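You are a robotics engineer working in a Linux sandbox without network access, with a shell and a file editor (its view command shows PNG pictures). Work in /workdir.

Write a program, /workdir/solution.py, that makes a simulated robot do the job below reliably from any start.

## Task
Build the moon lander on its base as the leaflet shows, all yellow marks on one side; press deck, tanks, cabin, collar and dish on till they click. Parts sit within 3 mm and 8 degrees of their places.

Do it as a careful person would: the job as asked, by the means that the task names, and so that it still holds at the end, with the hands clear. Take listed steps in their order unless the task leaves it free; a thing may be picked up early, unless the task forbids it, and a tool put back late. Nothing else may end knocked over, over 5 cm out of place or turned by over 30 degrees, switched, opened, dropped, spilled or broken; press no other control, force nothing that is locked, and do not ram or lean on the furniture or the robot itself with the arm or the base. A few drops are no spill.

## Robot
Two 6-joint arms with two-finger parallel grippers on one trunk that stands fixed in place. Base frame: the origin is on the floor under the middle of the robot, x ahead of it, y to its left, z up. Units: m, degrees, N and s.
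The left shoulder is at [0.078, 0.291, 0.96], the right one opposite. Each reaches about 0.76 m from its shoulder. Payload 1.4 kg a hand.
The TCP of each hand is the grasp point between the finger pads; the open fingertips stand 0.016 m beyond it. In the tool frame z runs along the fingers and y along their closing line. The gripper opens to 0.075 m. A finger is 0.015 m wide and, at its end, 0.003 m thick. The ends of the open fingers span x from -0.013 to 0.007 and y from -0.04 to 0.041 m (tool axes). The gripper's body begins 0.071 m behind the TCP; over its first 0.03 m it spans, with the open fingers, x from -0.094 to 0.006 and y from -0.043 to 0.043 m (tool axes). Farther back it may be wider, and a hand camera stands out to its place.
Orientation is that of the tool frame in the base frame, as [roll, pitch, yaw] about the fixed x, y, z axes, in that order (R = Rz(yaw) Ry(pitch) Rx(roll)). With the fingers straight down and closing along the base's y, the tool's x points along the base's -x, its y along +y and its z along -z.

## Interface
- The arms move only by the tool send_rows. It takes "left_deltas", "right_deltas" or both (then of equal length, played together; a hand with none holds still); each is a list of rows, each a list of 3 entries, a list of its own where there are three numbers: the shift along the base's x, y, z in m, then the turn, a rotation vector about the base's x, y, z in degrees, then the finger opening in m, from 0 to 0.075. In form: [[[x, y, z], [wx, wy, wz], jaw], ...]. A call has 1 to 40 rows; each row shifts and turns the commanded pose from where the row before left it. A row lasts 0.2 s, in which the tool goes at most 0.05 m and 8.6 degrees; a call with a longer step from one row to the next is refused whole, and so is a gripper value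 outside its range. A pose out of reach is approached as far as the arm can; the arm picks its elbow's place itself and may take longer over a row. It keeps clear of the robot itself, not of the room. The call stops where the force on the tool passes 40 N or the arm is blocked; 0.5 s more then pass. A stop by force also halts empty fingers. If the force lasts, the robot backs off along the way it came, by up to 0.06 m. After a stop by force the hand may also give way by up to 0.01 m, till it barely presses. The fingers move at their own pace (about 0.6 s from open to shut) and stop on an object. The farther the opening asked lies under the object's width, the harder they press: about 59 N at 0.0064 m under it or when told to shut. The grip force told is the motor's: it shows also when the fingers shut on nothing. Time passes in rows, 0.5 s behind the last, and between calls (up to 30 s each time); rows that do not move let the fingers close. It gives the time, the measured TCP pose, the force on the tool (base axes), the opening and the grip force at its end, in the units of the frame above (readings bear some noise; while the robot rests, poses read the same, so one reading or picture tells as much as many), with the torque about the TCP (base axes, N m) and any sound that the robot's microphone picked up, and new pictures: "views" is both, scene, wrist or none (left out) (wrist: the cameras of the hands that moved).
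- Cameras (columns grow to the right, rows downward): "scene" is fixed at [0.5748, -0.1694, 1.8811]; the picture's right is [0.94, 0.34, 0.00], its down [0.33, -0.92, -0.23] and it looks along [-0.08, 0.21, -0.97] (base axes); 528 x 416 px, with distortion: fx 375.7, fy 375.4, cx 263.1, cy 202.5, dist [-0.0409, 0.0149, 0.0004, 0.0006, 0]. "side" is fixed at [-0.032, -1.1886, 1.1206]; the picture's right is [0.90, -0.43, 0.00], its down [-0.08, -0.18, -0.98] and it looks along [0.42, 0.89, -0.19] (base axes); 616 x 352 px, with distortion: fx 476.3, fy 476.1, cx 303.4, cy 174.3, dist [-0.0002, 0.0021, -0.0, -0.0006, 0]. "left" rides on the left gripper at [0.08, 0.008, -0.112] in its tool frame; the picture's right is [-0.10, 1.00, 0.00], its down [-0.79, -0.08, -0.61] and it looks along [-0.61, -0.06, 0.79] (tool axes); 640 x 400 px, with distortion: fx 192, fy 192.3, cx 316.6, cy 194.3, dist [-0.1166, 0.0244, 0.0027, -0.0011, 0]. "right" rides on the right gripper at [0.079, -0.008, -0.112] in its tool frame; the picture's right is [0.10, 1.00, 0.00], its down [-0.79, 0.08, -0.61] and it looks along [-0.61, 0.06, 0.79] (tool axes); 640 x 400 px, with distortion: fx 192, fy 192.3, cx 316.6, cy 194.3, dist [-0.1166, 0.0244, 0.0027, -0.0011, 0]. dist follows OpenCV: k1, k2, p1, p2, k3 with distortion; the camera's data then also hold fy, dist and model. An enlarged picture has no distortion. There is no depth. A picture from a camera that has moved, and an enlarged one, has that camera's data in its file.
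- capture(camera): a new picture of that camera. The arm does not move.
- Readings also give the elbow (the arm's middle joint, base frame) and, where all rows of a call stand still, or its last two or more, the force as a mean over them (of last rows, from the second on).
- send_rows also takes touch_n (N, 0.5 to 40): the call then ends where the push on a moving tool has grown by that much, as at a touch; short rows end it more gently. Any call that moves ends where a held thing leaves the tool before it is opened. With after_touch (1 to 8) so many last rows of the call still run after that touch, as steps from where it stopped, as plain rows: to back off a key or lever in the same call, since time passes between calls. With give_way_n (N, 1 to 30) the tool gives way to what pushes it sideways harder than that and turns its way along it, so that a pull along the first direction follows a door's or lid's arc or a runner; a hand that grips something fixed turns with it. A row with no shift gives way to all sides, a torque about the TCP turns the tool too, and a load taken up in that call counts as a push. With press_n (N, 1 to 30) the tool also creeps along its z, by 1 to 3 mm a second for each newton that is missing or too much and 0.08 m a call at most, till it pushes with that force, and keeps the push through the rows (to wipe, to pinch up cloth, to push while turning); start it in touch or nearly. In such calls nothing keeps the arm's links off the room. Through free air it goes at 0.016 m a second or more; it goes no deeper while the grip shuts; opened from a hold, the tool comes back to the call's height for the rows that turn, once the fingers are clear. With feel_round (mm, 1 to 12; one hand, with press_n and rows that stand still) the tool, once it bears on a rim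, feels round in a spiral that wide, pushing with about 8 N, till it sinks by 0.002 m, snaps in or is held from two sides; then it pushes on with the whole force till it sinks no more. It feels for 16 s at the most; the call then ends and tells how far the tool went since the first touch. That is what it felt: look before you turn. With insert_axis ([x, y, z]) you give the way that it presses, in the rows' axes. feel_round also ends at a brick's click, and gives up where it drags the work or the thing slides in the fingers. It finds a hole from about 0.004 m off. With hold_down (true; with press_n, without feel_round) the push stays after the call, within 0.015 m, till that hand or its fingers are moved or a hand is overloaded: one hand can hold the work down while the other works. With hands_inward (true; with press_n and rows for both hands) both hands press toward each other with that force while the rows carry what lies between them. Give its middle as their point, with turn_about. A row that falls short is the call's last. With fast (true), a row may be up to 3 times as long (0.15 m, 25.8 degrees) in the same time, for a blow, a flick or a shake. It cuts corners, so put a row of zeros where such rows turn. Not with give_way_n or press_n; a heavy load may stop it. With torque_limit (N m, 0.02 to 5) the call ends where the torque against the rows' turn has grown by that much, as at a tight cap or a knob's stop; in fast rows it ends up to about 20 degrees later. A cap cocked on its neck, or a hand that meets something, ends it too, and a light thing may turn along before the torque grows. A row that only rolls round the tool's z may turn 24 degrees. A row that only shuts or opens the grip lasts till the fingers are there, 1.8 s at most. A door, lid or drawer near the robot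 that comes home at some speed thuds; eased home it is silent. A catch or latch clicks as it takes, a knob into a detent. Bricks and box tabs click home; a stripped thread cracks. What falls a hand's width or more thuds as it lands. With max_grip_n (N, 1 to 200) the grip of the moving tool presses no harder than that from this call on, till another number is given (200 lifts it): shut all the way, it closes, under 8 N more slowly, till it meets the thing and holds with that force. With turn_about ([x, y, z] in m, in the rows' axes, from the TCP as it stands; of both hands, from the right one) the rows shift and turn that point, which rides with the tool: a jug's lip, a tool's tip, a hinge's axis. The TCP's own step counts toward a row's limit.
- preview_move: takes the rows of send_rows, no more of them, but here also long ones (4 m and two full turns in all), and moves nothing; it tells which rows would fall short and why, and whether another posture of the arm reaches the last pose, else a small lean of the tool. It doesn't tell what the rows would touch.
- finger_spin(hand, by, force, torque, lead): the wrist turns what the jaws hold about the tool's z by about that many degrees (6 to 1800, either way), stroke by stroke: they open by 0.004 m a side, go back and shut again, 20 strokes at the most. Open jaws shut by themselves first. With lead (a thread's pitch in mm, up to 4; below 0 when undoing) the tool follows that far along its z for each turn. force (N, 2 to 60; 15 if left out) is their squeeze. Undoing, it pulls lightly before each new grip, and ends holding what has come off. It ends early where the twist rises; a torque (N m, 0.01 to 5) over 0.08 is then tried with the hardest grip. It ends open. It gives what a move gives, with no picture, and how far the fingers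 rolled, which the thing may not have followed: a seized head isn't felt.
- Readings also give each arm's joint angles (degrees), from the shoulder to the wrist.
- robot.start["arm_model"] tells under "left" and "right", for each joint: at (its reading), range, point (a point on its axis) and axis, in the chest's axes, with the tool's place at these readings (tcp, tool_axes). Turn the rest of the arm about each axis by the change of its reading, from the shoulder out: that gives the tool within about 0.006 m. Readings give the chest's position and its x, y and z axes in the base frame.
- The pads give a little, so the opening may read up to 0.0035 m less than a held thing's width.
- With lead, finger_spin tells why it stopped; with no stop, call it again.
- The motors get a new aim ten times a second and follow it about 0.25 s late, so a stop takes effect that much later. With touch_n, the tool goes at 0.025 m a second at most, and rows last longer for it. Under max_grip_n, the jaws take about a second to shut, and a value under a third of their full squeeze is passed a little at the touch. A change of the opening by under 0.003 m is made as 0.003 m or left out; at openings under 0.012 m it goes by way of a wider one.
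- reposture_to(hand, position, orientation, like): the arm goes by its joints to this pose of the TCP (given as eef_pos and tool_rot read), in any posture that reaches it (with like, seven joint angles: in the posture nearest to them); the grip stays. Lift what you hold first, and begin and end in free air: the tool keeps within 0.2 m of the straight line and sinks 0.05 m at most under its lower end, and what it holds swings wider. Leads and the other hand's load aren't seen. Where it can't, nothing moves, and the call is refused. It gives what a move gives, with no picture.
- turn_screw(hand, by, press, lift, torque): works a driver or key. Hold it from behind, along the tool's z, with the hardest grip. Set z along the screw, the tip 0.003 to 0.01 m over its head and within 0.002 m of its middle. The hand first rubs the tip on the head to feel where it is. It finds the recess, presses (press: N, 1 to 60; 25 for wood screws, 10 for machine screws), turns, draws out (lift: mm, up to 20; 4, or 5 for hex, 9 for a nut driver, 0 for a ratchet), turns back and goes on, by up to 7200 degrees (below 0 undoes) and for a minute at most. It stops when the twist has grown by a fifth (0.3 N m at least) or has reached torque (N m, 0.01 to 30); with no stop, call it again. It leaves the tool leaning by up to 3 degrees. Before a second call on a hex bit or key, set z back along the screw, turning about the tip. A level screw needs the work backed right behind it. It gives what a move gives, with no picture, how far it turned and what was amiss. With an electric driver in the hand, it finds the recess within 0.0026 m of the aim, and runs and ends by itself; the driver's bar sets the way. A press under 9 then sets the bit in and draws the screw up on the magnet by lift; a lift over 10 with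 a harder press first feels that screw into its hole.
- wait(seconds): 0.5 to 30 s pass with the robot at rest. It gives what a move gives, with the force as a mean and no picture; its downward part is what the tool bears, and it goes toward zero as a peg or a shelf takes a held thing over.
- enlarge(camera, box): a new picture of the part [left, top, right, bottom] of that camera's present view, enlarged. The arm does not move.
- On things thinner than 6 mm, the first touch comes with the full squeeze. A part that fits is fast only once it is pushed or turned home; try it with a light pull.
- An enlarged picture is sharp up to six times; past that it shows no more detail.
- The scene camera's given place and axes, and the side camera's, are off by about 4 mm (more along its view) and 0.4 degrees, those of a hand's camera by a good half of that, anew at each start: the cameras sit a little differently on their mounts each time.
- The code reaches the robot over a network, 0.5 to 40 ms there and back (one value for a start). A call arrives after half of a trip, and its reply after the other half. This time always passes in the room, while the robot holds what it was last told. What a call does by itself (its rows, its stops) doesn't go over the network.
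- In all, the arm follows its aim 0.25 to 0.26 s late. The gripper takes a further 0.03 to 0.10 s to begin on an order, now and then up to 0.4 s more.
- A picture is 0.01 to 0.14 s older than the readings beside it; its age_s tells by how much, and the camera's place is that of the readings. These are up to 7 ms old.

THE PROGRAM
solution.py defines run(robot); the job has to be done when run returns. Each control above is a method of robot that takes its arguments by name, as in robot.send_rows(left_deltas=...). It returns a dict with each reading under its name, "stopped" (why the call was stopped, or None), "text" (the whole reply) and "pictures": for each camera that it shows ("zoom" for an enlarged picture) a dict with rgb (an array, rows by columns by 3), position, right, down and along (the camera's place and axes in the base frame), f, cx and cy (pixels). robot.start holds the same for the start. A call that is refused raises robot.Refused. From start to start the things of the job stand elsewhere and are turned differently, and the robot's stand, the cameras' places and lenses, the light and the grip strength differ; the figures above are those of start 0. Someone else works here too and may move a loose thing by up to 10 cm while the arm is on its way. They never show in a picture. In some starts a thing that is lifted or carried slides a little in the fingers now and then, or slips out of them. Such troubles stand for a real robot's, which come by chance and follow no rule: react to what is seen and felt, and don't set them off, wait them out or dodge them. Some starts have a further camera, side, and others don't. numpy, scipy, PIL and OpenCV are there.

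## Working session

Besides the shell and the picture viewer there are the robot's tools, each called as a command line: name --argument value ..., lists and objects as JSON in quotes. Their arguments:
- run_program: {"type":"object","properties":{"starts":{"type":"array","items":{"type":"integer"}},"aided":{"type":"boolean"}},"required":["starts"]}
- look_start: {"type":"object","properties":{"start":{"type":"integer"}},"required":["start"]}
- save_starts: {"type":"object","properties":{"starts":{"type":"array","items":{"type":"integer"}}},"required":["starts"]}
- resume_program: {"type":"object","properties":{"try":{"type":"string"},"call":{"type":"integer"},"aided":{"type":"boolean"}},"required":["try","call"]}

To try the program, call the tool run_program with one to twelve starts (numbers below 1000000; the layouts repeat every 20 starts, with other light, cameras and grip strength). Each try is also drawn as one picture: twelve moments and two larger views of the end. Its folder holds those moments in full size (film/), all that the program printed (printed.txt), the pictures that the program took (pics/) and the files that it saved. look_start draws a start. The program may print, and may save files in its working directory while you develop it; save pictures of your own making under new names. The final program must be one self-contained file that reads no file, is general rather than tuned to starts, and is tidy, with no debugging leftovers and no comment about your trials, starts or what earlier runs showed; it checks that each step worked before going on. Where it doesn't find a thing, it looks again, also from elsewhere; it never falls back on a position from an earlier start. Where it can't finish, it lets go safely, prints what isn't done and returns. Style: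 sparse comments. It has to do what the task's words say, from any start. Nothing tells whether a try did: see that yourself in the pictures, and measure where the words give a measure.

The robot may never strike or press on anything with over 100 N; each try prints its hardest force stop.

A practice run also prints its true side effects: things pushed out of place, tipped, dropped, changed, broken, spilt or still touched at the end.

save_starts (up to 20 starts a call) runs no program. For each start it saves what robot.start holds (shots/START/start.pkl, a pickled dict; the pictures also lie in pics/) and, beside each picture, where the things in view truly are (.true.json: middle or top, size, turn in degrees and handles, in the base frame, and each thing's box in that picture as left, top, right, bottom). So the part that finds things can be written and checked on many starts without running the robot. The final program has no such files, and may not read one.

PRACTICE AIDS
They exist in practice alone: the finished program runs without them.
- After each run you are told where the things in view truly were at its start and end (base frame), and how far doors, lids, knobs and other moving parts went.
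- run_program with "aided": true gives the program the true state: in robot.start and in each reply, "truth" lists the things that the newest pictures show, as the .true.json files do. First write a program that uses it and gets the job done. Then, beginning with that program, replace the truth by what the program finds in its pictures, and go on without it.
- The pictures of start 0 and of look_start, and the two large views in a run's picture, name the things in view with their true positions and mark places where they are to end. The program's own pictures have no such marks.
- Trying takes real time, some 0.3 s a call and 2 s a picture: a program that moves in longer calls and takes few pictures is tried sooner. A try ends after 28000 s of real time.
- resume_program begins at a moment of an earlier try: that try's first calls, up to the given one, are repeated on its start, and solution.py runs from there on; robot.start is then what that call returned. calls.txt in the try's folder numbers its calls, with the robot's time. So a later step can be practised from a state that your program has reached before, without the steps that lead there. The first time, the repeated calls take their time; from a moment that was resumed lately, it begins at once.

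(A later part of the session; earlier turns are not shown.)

```bash
cd /workdir && cat src/j_job.py src/e_arm.py
```

```text
# ---------------------------------------------------------------- the job

SEARCH_ORDER = ("deck", "cabin", "wing", "bell", "dish", "orange tank", "white tank", "rover", "collar", "leg")
LOOKOUTS = ((0.33, 0.16, 1.04, 0), (0.34, 0.42, 1.04, 15))


class Job(Steps):
    """Works through the leaflet, and gets over what goes wrong."""

    def __init__(self, robot):
        super().__init__(robot)
        self.plan, self.failed, self.stuck, self.amiss, self.upset = None, [], [], [], False

    @property
    def holder(self):
        return next((arm for arm in self.arms if arm.part), None)

    def search(self, camera, wide, doubted=()):
        """Adds to the world what a camera shows of the things still missing; gives the room taken by the leaflet."""
        world, whole = self.world, overview(self.robot, camera, wide, self.world.mat.T)
        if world.base:
            world.follow_base(whole)
        for kind in FIXTURES:
            for thing in [] if getattr(world, kind.name) else Scan(whole, world, [world.mat]).find(kind, 1):
                setattr(world, kind.name, Thing(thing.shape, thing.T))
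        scan = Scan(whole, world, world.fixtures + world.fitted(), doubted)
        for part in world.loose():
            scan.claim(part)
        for name in SEARCH_ORDER:
            world.parts += scan.find(KINDS[name], world.missing([name]))
        world.settle_found()
        log_survey(whole, world)  #DEV
        return scan.leaflet

    def survey(self):
        """Finds the loose parts anew from above."""
        wide = take_picture(self.robot, "scene", None)
        world = self.world = self.world or World(Thing(MAT, find_mat(wide)))
        world.parts, self.plan = world.fitted() + [arm.part for arm in self.arms if arm.part], None
        world.clutter = self.search("scene", wide, world.doubted)

    def look_again(self, names):
        """Looks with the hands' cameras, from place after place, while something is missing."""
        for (x, y, z, yaw), arm in itertools.product(LOOKOUTS, self.arms):
            if self.world.missing(names) or not (self.world.base and self.world.rack):
                self.travel(arm, frame(leaning(turn(EZ, yaw * arm.side) @ EY, -EZ, 28), (x, -y * arm.side, z)))
                self.orient(arm)
                self.search(arm.name, arm.picture())

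    def begin(self):
        for arm in self.arms:
            arm.aim_at(arm.q)
            arm.follow([PARK], 0.05, hold=0)
        self.survey()
        self.look_again(KINDS)
        if not (self.world.base and self.world.rack):
            raise Hitch("the base and the rack are not both in view")
        for arm in self.arms:
            above = apply(self.world.mat.T, np.array([-0.03, -0.16 * arm.side, 0.13]))
            self.travel(arm, frame(leaning(turn(EZ, 15 * arm.side) @ EY, -EZ, 20), above), 0.05)
            self.calibrate(arm)

    def first_move(self, parts, names):
        """A move for the uppermost of the parts that can be got at. Those of other steps are only put aside."""
        for part in sorted(parts, key=lambda part: -part.centre[2]):
            self.plan = Plan(self.world, self.arms, part, self.failed, names)
            move = self.plan.next_move(self.holder)
            if move:
                return move
            self.stuck.append(self.plan)

    def next_move(self, names):
        holder, plan, self.stuck = self.holder, self.plan, []
        if plan and (plan.part is holder.part if holder else plan.part in self.world.loose(names)):
            move = plan.next_move(holder)
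            if move:
                return move
        if not holder and not self.world.loose(names):
            self.look_again(names)
        move = self.first_move([holder.part] if holder else self.world.loose(names), names)
        for plan in [] if holder else itertools.islice(self.stuck, 6):
            move = move or self.first_move(plan.blockers(), names)
        if not move:
            raise Hitch(f"there is no way on with the {holder.part.kind.name if holder else ' or '.join(names)}")
        return move

    def advance(self, names):
        checkpoint(self)  #DEV
        move = self.next_move(names)
        part = self.plan.part
        log("==", part.kind.name, move.verb, move.arm.name, round(move.cost, 1), "q", np.round(move.arm.joints_for(move.T @ move.grip.T)), "grip", np.round(move.grip.T[:3, 3] / MM), np.round(move.grip.T[:3, 2], 1), np.round(move.grip.T[:3, 1], 1), "call", self.robot.calls)  #DEV
        try:
            getattr(self, move.verb.replace(" ", "_"))(part, move)
        except Hitch:
            self.failed.append((move.verb, move.arm, move.T @ move.grip.T))
            raise

    def recover(self):
        """Gets the hands clear, and finds out what they hold and where everything lies."""
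        if self.watcher:
            self.park(self.watcher)
        for arm in sorted(self.arms, key=lambda arm: bool(arm.part)):
            if arm.part and arm.width < arm.grip.least:
                arm.part = arm.grip = None
            if not arm.part and arm.jaw < arm.width + 0.002:
                arm.set_jaw(arm.width + 0.008)
            if abs(arm.q - PARK).max() > 5:
                with contextlib.suppress(Hitch):
                    (self.lift if arm.part else self.withdraw)(arm)
        if self.holder:
            with contextlib.suppress(Hitch):
                return self.measure_load(self.holder)
            self.lay_down(self.holder)
        self.clear_off()
        self.survey()

    def clear_off(self):
        for arm in self.arms:
            self.park(arm)

    def persist(self, step, done=lambda: True, patience=12):
        """Takes a step again and again till it is done, recovering from each hitch."""
        for _ in range(3 * patience):
            try:
                if self.upset and self.world:
                    self.recover()
                self.upset = False
                step()
            except Hitch as hitch:
                log_hitch(self)  #DEV
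                self.upset, patience = True, patience - 1
                if not patience:
                    raise
                print("Trying again:", hitch)
            else:
                if done():
                    return
        raise Hitch("the moves lead nowhere")

    def add_part(self, names):
        count = len(self.world.fitted(names))
        self.persist(lambda: len(self.world.fitted(names)) > count or self.advance(names),
                     lambda: len(self.world.fitted(names)) > count)

    def review(self):
        """Looks the lander over from both sides, and notes the parts that are not in their places."""
        sights = {part: [] for part in self.world.fitted()}
        for arm in self.arms:
            beside = self.world.base.T[:3, 3] + [-0.15, -0.2 * arm.side, 0.22]
            self.travel(arm, frame(leaning(turn(EZ, 50 * arm.side) @ EY, -EZ, 40), beside))
            self.orient(arm)
            view = arm.picture(np.vstack([part.corners for part in sights]))
            self.locate(arm, [(view, [self.world.base, *sights])])
            for part in sights:
                sights[part].append(Sight(view, part.shape, self.blockers(arm, part)))
        self.amiss = [part for part in sights if not self.in_place(part, sights[part])]

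    def build(self):
        for names in STEPS:
            while len(self.world.fitted(names)) < sum(len(KINDS[name].seats) for name in names):
                self.add_part(names)
        self.persist(self.review, patience=3)

    def mend(self):
        """Fits those parts anew that were found amiss and can still be taken off."""
        parts = [part for part in self.amiss if part.kind.name in ("rover", "leg", "wing")]
        if parts:
            for part in parts:
                self.world.unseat(part)
            self.upset = True
            self.build()

    def lay_down(self, arm):
        """Lowers whatever the hand holds to a free spot of the mat, and lets go of it."""
        for point in self.world.clearings(arm.part):
            T = frame(leaning(EY, -EZ, 20))
            low = np.vstack([hand_at(T, arm.width), apply(T @ inv(arm.grip.T), arm.part.shape.corners)])[:, 2].min()
            with contextlib.suppress(Hitch):
                self.travel(arm, shifted(T, point + (HOVER - low) * EZ))
                self.lift(arm, 0.003 - HOVER)
                self.let_go(arm, arm.width + 0.012)
                return self.lift(arm)

    def put_away(self):
        """Sets down what a hand still holds."""
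        with contextlib.suppress(Hitch):
            self.plan = None
            self.persist(lambda: self.holder and self.advance(()), lambda: not self.holder, 2)
        if self.holder:
            self.lay_down(self.holder)

    def left_to_do(self):
        done = [part.kind.name for part in self.world.fitted() if part not in self.amiss] if self.world else []
        return [name for name, kind in KINDS.items() for _ in kind.seats[done.count(name):]]


def run(robot):
    job = Job(robot)
    try:
        job.persist(job.begin, patience=3)
        job.build()
        job.mend()
    except Hitch as hitch:
        print("Giving up:", hitch)
    if job.world:
        job.put_away()
        with contextlib.suppress(Hitch):
            job.persist(job.clear_off, patience=3)
    left = job.left_to_do()
    print("Not fitted: " + ", ".join(left) if left else "The lander is built.")


# ---------------------------------------------------------------- arms; joint angles in degrees

LOW, HIGH = np.array([-148, -88, 20, -88, 2, -118.0]), np.array([173, 118, 175, 88, 178, 118.0])
STIFFNESS = np.radians([80, 80, 80, 10, 10, 10])
WRIST, FLANGE = np.array([0.044, 0, 0.1662]), turn(EY, 90)
PARK = np.array([-55, -25, 115, 75, 90, 0.0])
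SLOP = spread(1.0, 0.25)


class Hitch(Exception):
    """A step did not go as planned."""


class Stop(Hitch):
    """An arm did not get to the end of its rows."""


class Controls:
    """Calls the robot's controls and counts the clicks that it hears."""

    def __init__(self, robot):
        self.robot, self.start, self.clicks = robot, robot.start, 0
        self.calls = 0  #DEV

    def __call__(self, control, **arguments):
        self.calls += 1  #DEV
        try:
            reply = getattr(self.robot, control)(**arguments)
        except self.robot.Refused as refusal:
            log("NOTE refused", control, refusal)  #DEV
            raise Hitch(f"{control} was refused: {refusal}") from None
        self.clicks += bool(re.search(r"heard:.*(snap|click)", reply["text"]))
        log_reply(control, reply)  #DEV
        return reply


def shoulder(side):
    return np.array([0.06, -0.3 * side, 0.9601])


def chain(side, q):
    """The tool's pose, and each joint's axis with a point on it."""
    yaw, upper = turn(EZ, side * q[..., 0]), q[..., 1]
    fore = upper + q[..., 2] - 90
    links = [yaw] + [yaw @ turn(EY, a) for a in (upper, fore, fore + q[..., 3])]
    points = [np.broadcast_to(shoulder(side), yaw.shape[:-1])]
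    for R, link in zip(links, ((0.02, 0, 0), (0, 0, 0.264), (0.245, 0, 0.06), (0.074, 0, 0))):
        points.append(points[-1] + R @ link)
    wrist = links[3] @ turn(EZ, -side * (q[..., 4] - 90))
    R = wrist @ turn(EX, side * q[..., 5]) @ FLANGE
    axes = [side * yaw @ EZ] + [yaw @ EY] * 3 + [-side * links[3] @ EZ, side * wrist @ EX]
    return frame(R, points[-1] + R @ WRIST), np.stack(axes, -2), np.stack(points + points[-1:], -2)


def forearm(side, q):
    points = chain(side, q)[2]
    return np.linspace(points[..., 2, :], points[..., 3, :], 5, axis=-2)


def posture(side, T):
    """Joint angles for tool poses; not a number where they are out of reach."""
    R = T[..., :3, :3]
    wrist = T[..., :3, 3] - R @ WRIST - shoulder(side)
    yaw = np.degrees(np.arctan2(wrist[..., 1], wrist[..., 0]))
    M = turn(EZ, -yaw) @ R @ FLANGE.T
    pitch = np.arctan2(-M[..., 2, 0], M[..., 0, 0])
    x, z = norm(wrist[..., :2]) - 0.02 - 0.074 * np.cos(pitch), wrist[..., 2] + 0.074 * np.sin(pitch)
    cosine = (x * x + z * z + 0.264 ** 2 - 0.245 ** 2 - 0.06 ** 2) / (2 * np.hypot(x, z) * 0.264)
    upper = np.pi / 2 - np.arctan2(z, x) - np.arccos(np.where(abs(cosine) < 1, cosine, np.nan))
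    fore = np.arctan2(0.06, 0.245) - np.arctan2(z - 0.264 * np.cos(upper), x - 0.264 * np.sin(upper))
    bend, roll = np.arcsin(M[..., 1, 0].clip(-1, 1)), np.arctan2(-M[..., 1, 2], M[..., 1, 1])
    q = np.degrees([upper, fore - upper + np.pi / 2, pitch - fore, np.pi / 2 - side * bend, side * roll])
    return np.moveaxis(np.concatenate([[side * yaw], q]), 0, -1)


def leverage(side, q, point):
    """How a point on the tool shifts, and how the tool turns, with one degree of each joint."""
    _, axes, points = chain(side, q)
    return np.radians(np.swapaxes(np.concatenate([np.cross(axes, point[..., None, :] - points), axes], -1), -1, -2))


def windup(side, q, point, force):
    """How far the joints must be aimed past q for the tool to push with a force at a point."""
    return force @ np.degrees(leverage(side, q, point)[..., :3, :]) / STIFFNESS


def sliding(side, q, point):
    """Which way, and how readily, a point on the tool slides when it is lowered onto something: the wrist gives."""
    J = leverage(side, q, point)[:3, 3:]
    give = unit(J @ J[2])
    return give * give[2] * [1, 1, 0]


def weights(q):
    """The measure in which the arm's own weight bends each joint."""
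    upper, fore, hand = np.radians([q[..., 1], q[..., 1] + q[..., 2] - 90, q[..., 1:4].sum(-1) - 90])
    wrist = np.sin(hand) * np.cos(np.radians(q[..., 4]))
    return np.stack([0 * upper, np.sin(upper) - 0.6, np.cos(fore) - 0.9, np.cos(hand), wrist, 0 * upper], -1)


class Arm:
    """One arm with its camera. It learns from pictures how its true pose differs from its readings."""

    def __init__(self, robot, name):
        self.robot, self.name, self.side = robot, name, 1 if name == "right" else -1
        self.q, self.play, self.slack = None, np.zeros(6), np.array([0.08, 0, 0, 0, 0.03, 0])
        self.way = self.way_seen = np.zeros(6)
        self.read(robot.start)
        self.aim, self.jaw = self.q, WIDEST
        self.lens = View(robot.start["pictures"][name])
        self.mount = self.given_mount = inv(chain(self.side, self.q)[0]) @ self.lens.given
        # Joint zeros, sag, shift of the shoulder and turn of the tool.
        self.errors, self.trim = np.zeros(18), np.eye(4)
        self.doubt = np.diag(np.r_[[1, 1.5, 1.5, 2.5, 2, 2], [0, 1, 1, 1, 0.7, 0], [0.01] * 3, [0.005] * 3] ** 2)
        self.seen_at, self.moved = self.q, 1
        self.drag = np.outer([-1, 1], [0.42, 1.4, 1.0, 0.9, 0.6, 0.5])
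        self.part = self.grip = None

    def read(self, reply):
        R = Rotation.from_euler("xyz", reply[self.name + "_tool_rot"], degrees=True).as_matrix()
        self.note(posture(self.side, frame(R, reply[self.name + "_eef_pos"])))
        self.width, self.force = reply[self.name + "_grip_width"], np.array(reply[self.name + "_contact_force"])
        self.readings = [float(value) for value in reply[self.name + "_joint angles"]]

    def note(self, q):
        """Takes in new joint angles; a link trails its motor by the play of the gear."""
        if np.isfinite(q).all():
            if self.q is not None:
                self.play = (self.play + q - self.q).clip(-self.slack, self.slack)
            self.q = q

    def bent(self, q):
        return self.errors[:6] + self.errors[6:12] * weights(q)

    def pose_at(self, q):
        T = chain(self.side, q + self.bent(q))[0]
        return self.trim @ shifted(T, self.errors[12:15]) @ frame(rot(self.errors[15:]))

    def joints_for(self, T):
        q = posture(self.side, shifted(inv(self.trim) @ T @ frame(rot(-self.errors[15:])), -self.errors[12:15]))
        return q - self.bent(q - self.errors[:6])

    def nearest(self, T):
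        """The posture for a pose; at the end of its reach the tool leans a little to get there."""
        q, low, high = self.joints_for(T), LOW + [2, 2, 6, 2, 2, 2], HIGH - 2
        if ((low < q) & (q < high)).all():
            return q
        found = least_squares(lambda q: between(self.pose_at(q), T) / np.diag(spread(1, 1.5)),
                              np.where(np.isfinite(q), q, self.q).clip(low, high), bounds=(low, high))
        if norm(found.fun) > 8:
            raise Hitch(f"the {self.name} arm cannot reach")
        return found.x

    @property
    def links(self):
        return self.q - self.play

    @property
    def pose(self):
        return self.pose_at(self.links)

    @property
    def load(self):
        """The pose of the part in the hand."""
        return self.pose @ inv(self.grip.T)

    def shapes(self):
        return hand_shapes(self.pose, self.width)

    def camera_change(self):
        """How the camera's pose changes with the errors."""
        T = self.pose
        camera = apply(T, self.mount[:3, 3])
        J = leverage(self.side, self.links + self.bent(self.q), camera - self.errors[12:15])
        tool = np.c_[np.cross(T[:3, :3].T, camera - T[:3, 3]), T[:3, :3].T].T
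        return np.c_[J, J * weights(self.q), np.eye(6, 3), tool]

    def camera_spread(self):
        """How far off the camera may be; the errors drift as the posture changes."""
        self.moved, self.seen_at = min(abs(self.q - self.seen_at).max() / 30, 1), self.q
        self.doubt = self.doubt + self.moved * np.diag(np.r_[[0.2] * 6, [0] * 6, [0.0006] * 3, [0.001] * 3] ** 2)
        change = self.camera_change()
        return np.linalg.cholesky(change @ self.doubt @ change.T + SLOP ** 2)

    def learn_play(self, camera):
        """The play of the first joint shows in a small move back."""
        if self.way[0] * self.way_seen[0] < 0 and self.moved < 0.12:
            sway = self.camera_change()[:3, 0]
            excess = self.way[0] * between(self.pose @ self.mount, camera)[:3] @ sway / (sway @ sway)
            self.slack[0] = np.clip(self.slack[0] - 0.35 * excess, 0, 0.3)
            self.play[0] = self.way[0] * self.slack[0]
            log("  play", round(excess, 2), round(self.slack[0], 2))  #DEV
        self.way_seen = self.way

    def learn(self, camera, cov):
        """Takes in where the camera truly is. What the errors do not explain is kept as a trim."""
        self.learn_play(camera)
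        self.trim, start, change = np.eye(4), self.errors, self.camera_change()
        gain = self.doubt @ change.T @ np.linalg.inv(change @ self.doubt @ change.T + cov + SLOP ** 2)
        for _ in range(2):
            self.errors = start + gain @ (between(self.pose @ self.mount, camera) + change @ (self.errors - start))
        self.doubt = self.doubt - gain @ change @ self.doubt
        self.trim = camera @ inv(self.pose @ self.mount)

    def picture(self, points=None, margin=0.01):
        """The whole view of the hand's camera, or a close view of some points."""
        self.lens.T = self.pose @ self.mount
        view = take_picture(self.robot, self.name, self.lens, points, margin)
        self.note(posture(self.side, view.given @ inv(self.given_mount)))
        view.T = self.pose @ self.mount
        view.riders = [(shape, inv(view.T) @ T, grow * MM) for (shape, T), grow in zip(self.shapes(), (0.8, 0.8, 4))]
        return view

    def aim_at(self, aim):
        """Sets the arm's aim outright: the sum of many rows drifts, and a stop loses it."""
        T, self.aim = chain(self.side, aim)[0], aim
        angles = Rotation.from_matrix(T[:3, :3]).as_euler("xyz", degrees=True)
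        with contextlib.suppress(Hitch):
            self.read(self.robot("reposture_to", hand=self.name, position=T[:3, 3].tolist(),
                                 orientation=angles.tolist(), like=self.readings))

    def send(self, aims, jaw=None):
        """Plays one row for each aim, or more where a step is too long."""
        self.jaw = self.jaw if jaw is None else float(np.clip(jaw, 0, WIDEST))
        path = [self.aim]
        for aim in np.clip(aims, LOW - [0, 0, 4, 0, 0, 0] + 0.5, HIGH - 0.5):
            for count in itertools.count(1):
                part = np.linspace(path[-1], aim, count + 1)
                T = chain(self.side, part)[0]
                step = between(T[:-1], T[1:])
                if norm(step[:, :3]).max() < 0.042 and np.degrees(norm(step[:, 3:]).max()) < 8.2:
                    path += list(part[1:])
                    break
        T = chain(self.side, np.array(path))[0]
        rows = [[step[:3].tolist(), np.degrees(step[3:]).tolist(), self.jaw] for step in between(T[:-1], T[1:])]
        for first in range(0, len(rows), 40):
            reply = self.robot("send_rows", **{self.name + "_deltas": rows[first:first + 40]})
            self.aim = path[min(first + 40, len(rows))]
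            self.read(reply)
            if reply["stopped"] or "out of reach" in reply["text"]:
                self.aim_at(self.q)
                raise Stop(f"the {self.name} arm was stopped")

    def rest(self):
        """The aim at which no joint is drawn either way."""
        return self.q + self.drag.mean(0)

    def follow(self, path, jaw=None, hold=3):
        """Moves the links through postures, leading each motor by its friction and play, and lets up at the end."""
        path = np.vstack([self.links, path])
        steps, way, ways = np.diff(path, axis=0), np.zeros(6), []
        for step in steps:
            way = np.where(abs(step) > 0.03, np.sign(step), way)
            ways.append(way)
        ways = np.array(ways)
        motors = path[1:] + np.where(ways, ways * self.slack, self.play)
        aims = motors + self.drag.mean(0) + ways * np.ptp(self.drag, axis=0) / 2
        before = self.q
        self.send([*aims, *[aims[-1]] * hold, motors[-1] + self.drag.mean(0)], jaw)
        if abs(self.q - motors[-1]).max() > 12:
            self.aim_at(self.q)
            raise Stop(f"the {self.name} arm was held back")
        travel = np.where(abs(steps).sum(0) > 1.5, 1, (self.q - before) * way)
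        self.play = np.where(travel > 2 * self.slack, way * self.slack, self.play)
        self.way = np.where(travel > 0.15, way, np.where(travel > 0.04, self.way * (way == self.way), self.way))
        for j in np.flatnonzero(way * hold):
            lag, k = aims[-1, j] - self.q[j], int(way[j] > 0)
            if travel[j] < 0.08:
                self.drag[k, j] += way[j] * (0.08 if j == 0 else 0.2)
            elif abs(lag - self.drag[k, j]) < 1.5 and (j < 3 or travel[j] == 1):
                self.drag[k, j] += (0.6 if j == 0 else 0.35) * (lag - self.drag[k, j])
        log_follow(self, before, way, aims[-1], motors[-1], len(aims), hold)  #DEV

    def straight(self, goal, step=0.01):
        """Postures along a straight line from the tool's pose to a goal."""
        T = self.pose
        twist = between(T, goal)
        count = int(max(norm(twist[:3]) / step, np.degrees(norm(twist[3:])) / 5)) + 1
        return np.array([self.nearest(nudged(T, twist * share)) for share in np.linspace(0, 1, count + 1)[1:]])

    def trimmed(self, goal, point, slack=0.9):
        """A posture that takes a point of the tool to where it lies at the goal. The wrist sticks and slips,
        so where it is nearly right it stays, and the big joints make up for it."""
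        q = self.nearest(goal)
        q[3:] = np.where(abs(q - self.links) < slack, self.links, q)[3:]
        for _ in range(2):
            at = apply(self.pose_at(q), point)
            q[:3] += np.linalg.solve(leverage(self.side, q, at)[:3, :3], apply(goal, point) - at)
        return q

    def settle(self, goal, within, tries=6):
        """Corrects the hand till its pads are near their goal, less strictly each time; gives the miss that is left."""
        for attempt in range(tries + 1):
            miss = between(self.pose @ frame(p=PAD), goal @ frame(p=PAD))
            log("  settle", np.round(miss[:3] / MM, 1), np.round(np.degrees(miss[3:]), 1))  #DEV
            if norm(miss[:3]) < within + 0.0003 * attempt and np.degrees(norm(miss[3:])) < 2 + 0.2 * attempt or attempt == tries:
                return norm(miss[:3])
            q = self.trimmed(goal, PAD)
            self.follow([np.where(abs(q - self.links) < 0.07, self.links, q)])

    def set_jaw(self, opening):
        self.send([self.aim] * 2, opening)
```

```bash
cd /workdir && cat src/g_plan.py src/f_world.py
```

```text
# ---------------------------------------------------------------- planning

HOVER = 0.035
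SLACKS = ((0.011, 0.0), (0.007, 0.3), (0.004, 1.1), (0.0025, 2.8))
LETTING_GO = ((0.0035, 0.0), (0.0017, 1.5))
SETTING_DOWN, HANDING_OVER = 4.0, 5.0


def awkward(q):
    """The cost of postures that come near the ends of the joints."""
    room = np.minimum(q - LOW, HIGH - q)
    cost = 2 * (np.maximum(1 - room / [10, 15, 32, 18, 55, 18], 0) ** 2).sum(-1)
    return np.where((room > 0).all(-1), cost, np.inf)


def access(arm, T, width, things, slacks, rise=HOVER, force=0.0):
    """The cost of bringing the tool down to each pose, and the opening with which to do it."""
    shape = T.shape[:-2]
    T, width = T.reshape(-1, 4, 4), np.broadcast_to(width, shape).ravel()
    q = arm.joints_for(T)
    reach = np.maximum(awkward(q), awkward(arm.joints_for(shifted(T, rise * EZ))))
    live = np.flatnonzero(np.isfinite(reach))
    if force and len(live):
        pressing = q[live] + windup(arm.side, q[live], T[live, :3, 3], -force * EZ)
        reach[live] = np.maximum(reach[live], awkward(pressing) / 2)
    cost, opening = np.full(len(T), np.inf), width.copy()
    for slack, extra in slacks:
        live = np.flatnonzero(reach + extra + 1.0 < cost)
        ways = np.linspace(0, rise, 3)[:, None, None] * np.tile(EZ, (len(live), 1))
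        wide = np.minimum(width[live] + 2 * slack, WIDEST)
        new = reach[live] + extra + crowding(T[live], wide, things, ways)
        better = new < cost[live]
        cost[live[better]], opening[live[better]] = new[better], wide[better]
    return cost.reshape(shape), opening.reshape(shape)


def backed(T, by=HOVER):
    return shifted(T, -by * T[..., :3, 2])


@functools.cache
def meeting_poses():
    """Poses in the air between the arms at which a part may change hands."""
    R = Rotation.random(2400, random_state=0).as_matrix()
    return frame(R, np.array([[0.36, 0, 0.98], [0.42, 0, 0.98], [0.42, 0, 1.04]])[np.arange(len(R)) % 3])


def meeting_costs(side, grip):
    """For each meeting pose, the cost for an arm of holding the part there and of backing away."""
    T = meeting_poses() @ grip.T
    balls = hand_at(T, WIDEST, SIDES == 0) - RADII[SIDES == 0, None]
    free = (balls[..., 2].min(1) > 0.9) & (balls[..., 0].min(1) > 0.18)
    cost = np.maximum(awkward(posture(side, T)), awkward(posture(side, backed(T))))
    return np.where(free, cost + (side * T[:, 1, 2] - 1) ** 2 / 2, np.inf).astype(np.float32)


def sharing_costs(kind, held, offered):
    """The cost of taking a part with each offered grip while the other hand holds it."""
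    T, width = np.array([g.T for g in offered]), np.array([g.width for g in offered])
    ways = -np.linspace(0, HOVER, 3)[:, None, None] * T[:, :3, 2]
    other = [Thing(shape, U) for shape, U in hand_shapes(held.T, held.width + 0.008)]
    cost = crowding(T, width + 0.012, other, ways, 0.003, 0.012) / 2
    live = np.flatnonzero(np.isfinite(cost))
    cost[live] += crowding(T[live], width[live] + 0.012, [Thing(kind.shape, np.eye(4))], ways[:, live])
    eyes = apply(T[live], EYE[None])[:, 0] + ways[::2, live]
    for target, extra in ((T[live, :3, 3], 3.0), (kind.shape.centre[None], 1.0)):
        cost[live] += extra * hidden(eyes, target, other).sum(0)
    return cost


@functools.cache
def meetings(kind):
    """The grips with which a hand can take the part in the air, and what is known of them beforehand."""
    spins = kind.spins[::max(kind.ways // 4, 1)]
    offered = [Grip(S @ g.T, g.width, g.cost, g.firm) for S in spins for g in kind.grips]
    costs = {side: np.array([meeting_costs(side, g) for g in offered]) for side in (-1, 1)}
    pairs = {side: np.array([(costs[side][k] + costs[-side]).min(1) for k in range(len(kind.grips))]) for side in costs}
    sharing = np.array([sharing_costs(kind, g, offered) for g in kind.grips])
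    return offered, costs, {side: pairs[side] + sharing for side in pairs}


def vantage(arm, holder, seat, world):
    """The pose from which the free arm sees best what the holder cannot: how far from its camera the part is."""
    part, T = holder.part, raised(seat, holder.part.kind.peg + 0.003)
    bearing, slope, aside, distance = np.array(list(itertools.product(
        range(-120, 121, 12), (8, 18, 30, 45), (-30, 0, 30), (0.27, 0.33, 0.4)))).T
    R = turn(EZ, bearing + aside) @ turn(EY, slope + 12) @ FLANGE
    eyes = T[:3, 3] - distance[:, None] * (turn(EZ, bearing) @ turn(EY, slope) @ EX)
    poses = frame(R, eyes - R @ arm.mount[:3, 3])
    q = arm.joints_for(poses)
    cost = np.where(eyes[:, 2] > world.mat.T[2, 3] + 0.11, awkward(q) + abs(aside) / 150 - 4 * distance, np.inf)
    live = np.flatnonzero(cost < 2)
    things = world.things(part) + arm_things(holder, holder.nearest(seat @ holder.grip.T))
    things += arm_things(holder, holder.nearest(raised(T, HOVER) @ holder.grip.T))
    still = np.zeros((1, len(live), 3))
    cost[live] += crowding(poses[live], np.full(len(live), arm.width), things, still, 0.05, 0.09)
    cost[live[gaps(forearm(arm.side, q[live]), np.zeros(5), things, 0.09).min(1) < 0.09]] = np.inf
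    sight = unit(T[:3, 3] - apply(T @ holder.grip.T, holder.mount[:3, 3]))
    blockers = [(shape, U, MM) for shape, U in hand_shapes(T @ holder.grip.T, holder.width)]
    blockers += [(thing.shape, thing.T, 0) for thing in [world.base] + world.fitted()]
    lens, best = copy.copy(arm.lens), (-1, None)
    for k in np.argsort(cost)[:min(150, np.sum(cost < 2))]:
        lens.T = poses[k] @ arm.mount
        index, uv, normal = visible_edges(lens, part.shape, T, blockers, 0.7)
        points = part.shape.points[index]
        shown = np.sum((lens.pixels(apply(T, points) + MM * sight) - uv) * normal, 1) ** 2 @ np.exp(-norm(points) / 0.04)
        best = max(best, (np.log(shown + 1e-6) - cost[k], poses[k]), key=lambda pair: pair[0])
    log("  vantage", round(best[0], 1), np.sum(cost < 2), best[1] is not None and np.round(arm.joints_for(best[1])))  #DEV
    return best[1]


@dataclass
class Move:
    """One step for a part: the grip is in the axes of the part at its pose T."""
    verb: str
    cost: float
    arm: Arm = None
    T: np.ndarray = None
    grip: Grip = None
    opening: float = WIDEST
    seat: int = None


class Plan:
    """The cheapest way to a seat from every grip, setting the part down or handing it over where needed.
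    A part whose turn has not come is only put aside, away from those that are due."""

    def __init__(self, world, arms, part, failed, due):
        self.world, self.arms, self.part, self.kind, self.failed = world, arms, part, part.kind, failed
        self.aside = part.kind.name not in due
        self.shunned = [other.centre for other in world.loose(due) + [part]] * self.aside
        self.things, self.others = world.things(part), [other for other in world.loose() if other is not part]
        self.grips = np.array([g.T for g in self.kind.grips])
        self.widths, self.costs, firm = np.array([(g.width, g.cost, g.firm) for g in self.kind.grips]).T
        self.value = {arm: np.full(len(firm), np.inf) for arm in arms}
        if not self.aside:
            self.numbers, seats = zip(*world.seats(self.kind).items())
            self.seats = np.array(seats)[:, None] @ self.kind.spins
            points = apply(self.seats[:, 0], self.kind.shape.sample(200))
            self.covering = gaps(points, np.zeros(points.shape[1]), self.others, 0.001) < 0.001
            for arm in arms:
                self.value[arm][firm > 0] = self.fitting(arm, self.grips[firm > 0], self.widths[firm > 0])[0].min((0, 1))
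        self.places, self.regrips, self.handing, self.pinching = [], None, False, False

    def blamed(self, verb, arm, T):
        """An extra cost for poses of the tool like those at which this step failed before."""
        cost = np.zeros(T.shape[:-2])
        for was, who, U in self.failed:
            if (was, who) == (verb, arm):
                cost += 2 * np.exp(-norm(T[..., :3, 3] - U[:3, 3]) / 0.03 - norm(norm(T[..., :3, :3] - U[:3, :3])) / 0.6)
        return cost

    def fitting(self, arm, grips, widths):
        T = self.seats[:, :, None] @ grips
        cost, opening = access(arm, T, widths, self.things, LETTING_GO, self.kind.peg + 0.025, 28 * self.kind.clicks)
        live = np.isfinite(cost)
        eyes, mouths = apply(T[live], EYE[None])[:, 0], np.broadcast_to(self.seats[:, :, None], T.shape)[live][:, :3, 3]
        cost[live] += 2 * hidden(eyes + self.kind.peg * EZ, mouths + (self.kind.peg + 0.002) * EZ, self.things)
        return cost + self.blamed("fit", arm, T) + np.where(self.covering.any(1), np.inf, 0)[:, None, None], opening

    def reaching(self, arm, places, grips, widths):
        """Costs and openings by place, spin and grip for a part that lies in each place."""
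        held = self.kind.spins[:, None] @ grips
        cost = np.full((len(places),) + held.shape[:2], np.inf)
        opening, floor = cost.copy(), self.world.table.corners[:, 2].max() - self.world.table.give
        for rest in np.unique(places[:, 2].round(4), axis=0):
            same = np.flatnonzero((places[:, 2].round(4) == rest).all(1))
            T, width = (places[same[0]] @ held).reshape(-1, 4, 4), np.tile(widths, len(held))
            k = np.flatnonzero((T[:, 2, 2] < -0.3) & ((hand_at(T, width)[..., 2] - RADII).min(1) > floor))
            ways = np.linspace(0, HOVER, 3)[:, None, None] * np.tile(EZ, (len(k), 1))
            own = crowding(T[k], np.minimum(width[k] + 0.008, WIDEST), [Thing(self.kind.shape, places[same[0]])], ways, easy=0.003)
            k, own = k[np.isfinite(own)], own[np.isfinite(own)]
            found, wide = access(arm, places[same, None] @ held.reshape(-1, 4, 4)[k], width[k], self.things, SLACKS)
            index = (same[:, None],) + np.unravel_index(k, held.shape[:2])
            cost[index], opening[index] = found + own + 2 * T[k, 2, 1] ** 2, wide
        return cost, opening

    def widen(self):
        """Adds the next sort of detour; tells whether there was one left."""
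        if self.regrips is None:
            clearings = self.world.clearings(self.part, self.shunned)
            for point, yaw in itertools.product(clearings, range(0, 360, 360 if self.kind.round else 15)):
                R = turn(EZ, yaw) @ self.kind.rests[0]
                foot = np.r_[(R @ self.kind.shape.centre)[:2], (self.kind.shape.corners @ R[2]).min()]
                self.places.append(frame(R, point - foot))
            self.places = np.array(self.places).reshape(-1, 4, 4)
            self.regrips = {arm: self.reaching(arm, self.places, self.grips, self.widths)[0].min(1) for arm in self.arms}
        elif not self.handing:
            self.handing = True
        else:
            self.pinching, was = True, self.pinching
            return not was
        for _ in range(4):
            self.onward = np.min([self.regrips[arm] + self.costs + (0 if self.aside else self.value[arm]) for arm in self.arms], (0, 2))
            for arm, other in (self.arms, self.arms[::-1]):
                down = (self.regrips[arm] + self.onward[:, None]).min(0, initial=np.inf) + SETTING_DOWN
                self.value[arm] = np.minimum(self.value[arm], down)
                if self.handing:
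                    over = meetings(self.kind)[2][arm.side] + self.taken(other)
                    self.value[arm] = np.minimum(self.value[arm], over.min(1) + HANDING_OVER)
        return True

    def taken(self, arm):
        return np.resize(self.value[arm] + self.costs, len(meetings(self.kind)[0]))

    def grasps(self, arm, grips, onward):
        """Ways to pick the part up with these grips, the cheapest first."""
        T, (poses, widths, costs) = self.part.T, (np.array(v) for v in zip(*((g.T, g.width, g.cost) for g in grips)))
        cost, opening = (v[0] for v in self.reaching(arm, T[None], poses, widths))
        tools = T @ self.kind.spins[:, None] @ poses
        cost += costs + onward + self.blamed("pick", arm, tools)
        tools = tools[np.isfinite(cost)]
        targets = np.stack([tools[:, :3, 3], np.broadcast_to(self.part.centre + 0.003 * EZ, (len(tools), 3))])
        cost[np.isfinite(cost)] += 1.2 * hidden(apply(tools, EYE[None])[:, 0], targets, self.things).sum(0)
        for spin, k in zip(*np.unravel_index(np.argsort(cost, None)[:np.isfinite(cost).sum()], cost.shape)):
            yield Move("pick", cost[spin, k], arm, T @ self.kind.spins[spin], grips[k], opening[spin, k])

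    def picks(self):
        for arm in self.arms:
            yield from itertools.islice(self.grasps(arm, self.kind.grips, self.value[arm]), 1)
            for move in itertools.islice(self.grasps(arm, self.kind.spare_grips, 0), 6 * self.pinching):
                yield replace(move, cost=move.cost + min(way.cost for way in self.onwards(arm, move.grip)))

    def onwards(self, arm, grip):
        if grip.firm and not self.aside:
            cost, opening = self.fitting(arm, grip.tipped([0, -2.5, 2.5]), [grip.width])
            k = np.unravel_index((cost + [0, 1.5, 1.5]).argmin(), cost.shape)
            yield Move("fit", cost[k], arm, self.seats[k[:2]], grip, opening[k], self.numbers[k[0]])
        if len(self.places):
            tipped = grip.tipped([0, -6, 6, -13, 13])
            cost, opening = self.reaching(arm, self.places, tipped, [grip.width] * 5)
            cost += self.onward[:, None, None] + SETTING_DOWN + [0, 1.5, 1.5, 4, 4]
            k = np.unravel_index(cost.argmin(), cost.shape)
            yield Move("set down", cost[k], arm, self.places[k[0]] @ self.kind.spins[k[1]], replace(grip, T=tipped[k[2]]), opening[k])
        if self.handing:
            other = self.arms[self.arms[0] is arm]
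            offered, costs, _ = meetings(self.kind)
            cost = costs[other.side] + meeting_costs(arm.side, grip)
            cost = cost + (sharing_costs(self.kind, grip, offered) + self.taken(other) + HANDING_OVER)[:, None]
            k, at = np.unravel_index(cost.argmin(), cost.shape)
            yield Move("hand over", cost[k, at], other, meeting_poses()[at], offered[k], offered[k].width + 0.012)

    def next_move(self, holder=None):
        while True:
            moves = self.onwards(holder, holder.grip) if holder else self.picks()
            best = min(moves, key=lambda move: move.cost, default=Move("", np.inf))
            enough = 3 + SETTING_DOWN * (1 + (self.regrips is not None)) + 3 * (holder is None)
            if best.cost < enough or not self.widen():
                return best if np.isfinite(best.cost) else None

    def blockers(self):
        """What lies on the part's seats, or else the fewest neighbours without which it could be picked up."""
        if not self.aside and self.covering.any(1).all():
            return list(itertools.compress(self.others, self.covering.any(0)))
        near = sorted(self.others, key=lambda other: norm(other.centre - self.part.centre))[:4]
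        for some in itertools.chain(*(itertools.combinations(near, count) for count in (1, 2, 3, 4))):
            self.things = self.world.things(self.part, *some)
            if any(np.isfinite(move.cost) for move in self.picks()):
                return some
        return ()


# ---------------------------------------------------------------- the room

@dataclass(eq=False)
class Thing:
    """Something in the room. A part has a kind and, once it is fitted, the number of its seat.
    Plans may cut into the ground by its give; the hand is then kept that much higher."""
    shape: Shape
    T: np.ndarray
    kind: Kind = None
    seat: int = None
    give: float = 0.0

    @property
    def corners(self):
        return apply(self.T, self.shape.corners)

    @property
    def centre(self):
        return apply(self.T, self.shape.centre)

    def off(self, T):
        """By how much the part's middle is shifted, and the part turned, at another pose."""
        turned = angle(self.T[:3, 2], T[:3, 2]) if self.kind.round else np.degrees(norm(between(self.T, T)[3:]))
        return np.array([norm(apply(T, self.shape.centre) - self.centre), turned])


def box_thing(low, high, T=np.eye(4)):
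    (x, y, _), (a, b, _) = np.add(high, low) / 2 / MM, np.subtract(high, low) / 2 / MM
    s = Shape(100.0)
    s.block("wood", a, b, low[2] / MM, high[2] / MM, x=x, y=y)
    return Thing(s.finish(), T)


def gaps(balls, radii, things, far):
    """The least gap between each set of balls and each thing, up to far."""
    sets, reach = balls.reshape(-1, len(radii), 3), radii[:, None] + far
    out = np.full((len(sets), len(things)), far)
    low, high = (sets - reach).min(1), (sets + reach).max(1)
    for k, thing in enumerate(things):
        corners = thing.corners
        a, b = corners.min(0), corners.max(0)
        rows = np.flatnonzero(((low < b) & (high > a)).all(1))
        if len(rows):
            near = sets[rows]
            i, j = np.nonzero(((near > a - reach) & (near < b + reach)).all(2))
            np.minimum.at(out[:, k], rows[i], thing.shape.distance(apply(inv(thing.T), near[i, j])) - radii[j])
    return out.reshape(balls.shape[:-2] + (len(things),))


def arm_things(arm, q):
    """The room that an arm's hand and forearm take up in a posture."""
    hand = [Thing(*item) for item in hand_shapes(arm.pose_at(q), arm.width)]
    return hand + [Thing(LINK, frame(p=point)) for point in forearm(arm.side, q)]


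def hidden(eyes, targets, things):
    """Whether something lies between each eye and its target."""
    points = targets[..., None, :] + (eyes - targets)[..., None, :] * np.linspace(0.12, 1, 16)[:, None]
    return (gaps(points, np.zeros(16), things, 0.002) < 0.002).any(-1)


def crowding(T, opening, things, ways, least=0.0008, easy=0.006):
    """The cost of having the hand at each pose, and on its way there, among the things."""
    cost, give = np.zeros(len(T)), [thing.give for thing in things]
    for first in range(0, len(T), 150):
        some = slice(first, first + 150)
        balls = hand_at(T[some], opening[some])
        gap = np.minimum(gaps(balls[None] + ways[:, some, None], RADII, things, easy).min(0) + give, easy)
        cost[some] = np.where(gap < least, np.inf, 2 * (1 - gap / easy) ** 2).sum(1)
    return cost


class World:
    """What is known of the table: its fixtures, the parts, and what merely is in the way, as the robot's stand and the wall."""

    def __init__(self, mat, base=None, rack=None):
        self.mat, self.base, self.rack = mat, base, rack
        self.table = box_thing((-0.3, -1, -0.1), (1, 1, MAT.low[2]), mat.T)
        self.mat.give = self.table.give = 0.002
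        self.room = [self.table, box_thing((-0.2, -0.39, 0.7), (0.16, 0.39, 0.875)),
                     box_thing((-1, 0.7, -0.1), (1, 0.9, 1), mat.T)]
        self.parts, self.clutter, self.doubted, self.askew = [], [], [], []

    @property
    def fixtures(self):
        return [thing for thing in (self.mat, self.base, self.rack) if thing]

    def things(self, *but):
        return [t for t in self.fixtures + self.parts + self.clutter + self.room if t not in but]

    def loose(self, names=KINDS):
        return [part for part in self.parts if part.seat is None and part.kind.name in names]

    def fitted(self, names=KINDS):
        return [part for part in self.parts if part.seat is not None and part.kind.name in names]

    def above_ground(self, T, opening):
        """The tool's pose, raised where it would touch the mat or the table."""
        return raised(T, 0.001 - gaps(hand_at(T, opening), RADII, [self.mat, self.table], 0.001).min())

    def missing(self, names):
        return sum(len(KINDS[name].seats) for name in names) - len(self.loose(names) + self.fitted(names))

    def carrier(self, kind):
        return self.base if kind.carrier == "base" else next(iter(self.fitted([kind.carrier])), None)

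    def seats(self, kind):
        """The poses of the free seats for a kind of part, by their numbers."""
        carrier, taken = self.carrier(kind), [part.seat for part in self.fitted([kind.name])]
        return {k: carrier.T @ T for k, T in enumerate(kind.seats) if carrier and k not in taken}

    def follow_base(self, view):
        """Finds the base again; if it has been pushed, so has all that is built on it."""
        built = [self.base] + self.fitted()
        sight = Sight(view, BASE, [(part.shape, part.T, 0.0) for part in built[1:]])
        found = seek([sight], self.base.T, spread(8, 5)[:, [0, 1, 5]])
        log("  NOTE base", round(found.score, 2), np.round(between(self.base.T, found.T) / MM, 1))  #DEV
        if found.score > 0.4 and norm(apply(found.T, BASE.corners) - self.base.corners).max() > 0.002:
            push = found.T @ inv(self.base.T)
            for thing in built:
                thing.T = push @ thing.T

    def settle_found(self):
        """Counts parts as fitted that are found on their seats and need no click, unless they were just seen askew."""
        for part in self.loose():
            kind = part.kind
            for (k, T), spin in itertools.product(self.seats(kind).items(), kind.spins):
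                if not kind.clicks and (kind, k) not in self.askew and (part.off(T @ spin) < (0.003, 8)).all():
                    part.T, part.seat = T @ spin, k
        self.askew = []

    def unseat(self, part):
        self.askew.append((part.kind, part.seat))
        part.seat = None

    def clearings(self, part, shunned=(), count=10):
        """Points of the mat, well apart and away from the shunned ones, that have room for the part."""
        span = norm((part.shape.corners - part.shape.centre) @ part.kind.rests[0][:2].T).max()
        inset = min(span + 0.004, 0.042)
        x, y = np.meshgrid(*(np.arange(inset - half, half - inset, 0.008) for half in MAT.high[:2]))
        points = apply(self.mat.T, np.stack([x, y, 0 * x], -1).reshape(-1, 3))
        room = np.full(len(points), span + 0.05)
        for thing in self.things(part, self.mat, *self.room):
            outline = cv2.convexHull(thing.corners[:, :2].astype(np.float32))
            near = np.flatnonzero(norm((points - thing.centre)[:, :2]) < thing.shape.radius + room)
            room[near] = np.minimum(room[near], [-cv2.pointPolygonTest(outline, p, True) for p in points[near, :2]])
        merit, chosen = np.where(room > span + 0.005, room - 0.03 * points[:, 0], -np.inf), []
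        for point in shunned:
            merit[norm(points - point) < 0.1 + span] -= 0.1
        while len(chosen) < count and np.isfinite(merit.max()):
            chosen.append(points[merit.argmax()])
            merit[norm(points - chosen[-1]) < 0.085] = -np.inf
        return chosen
```

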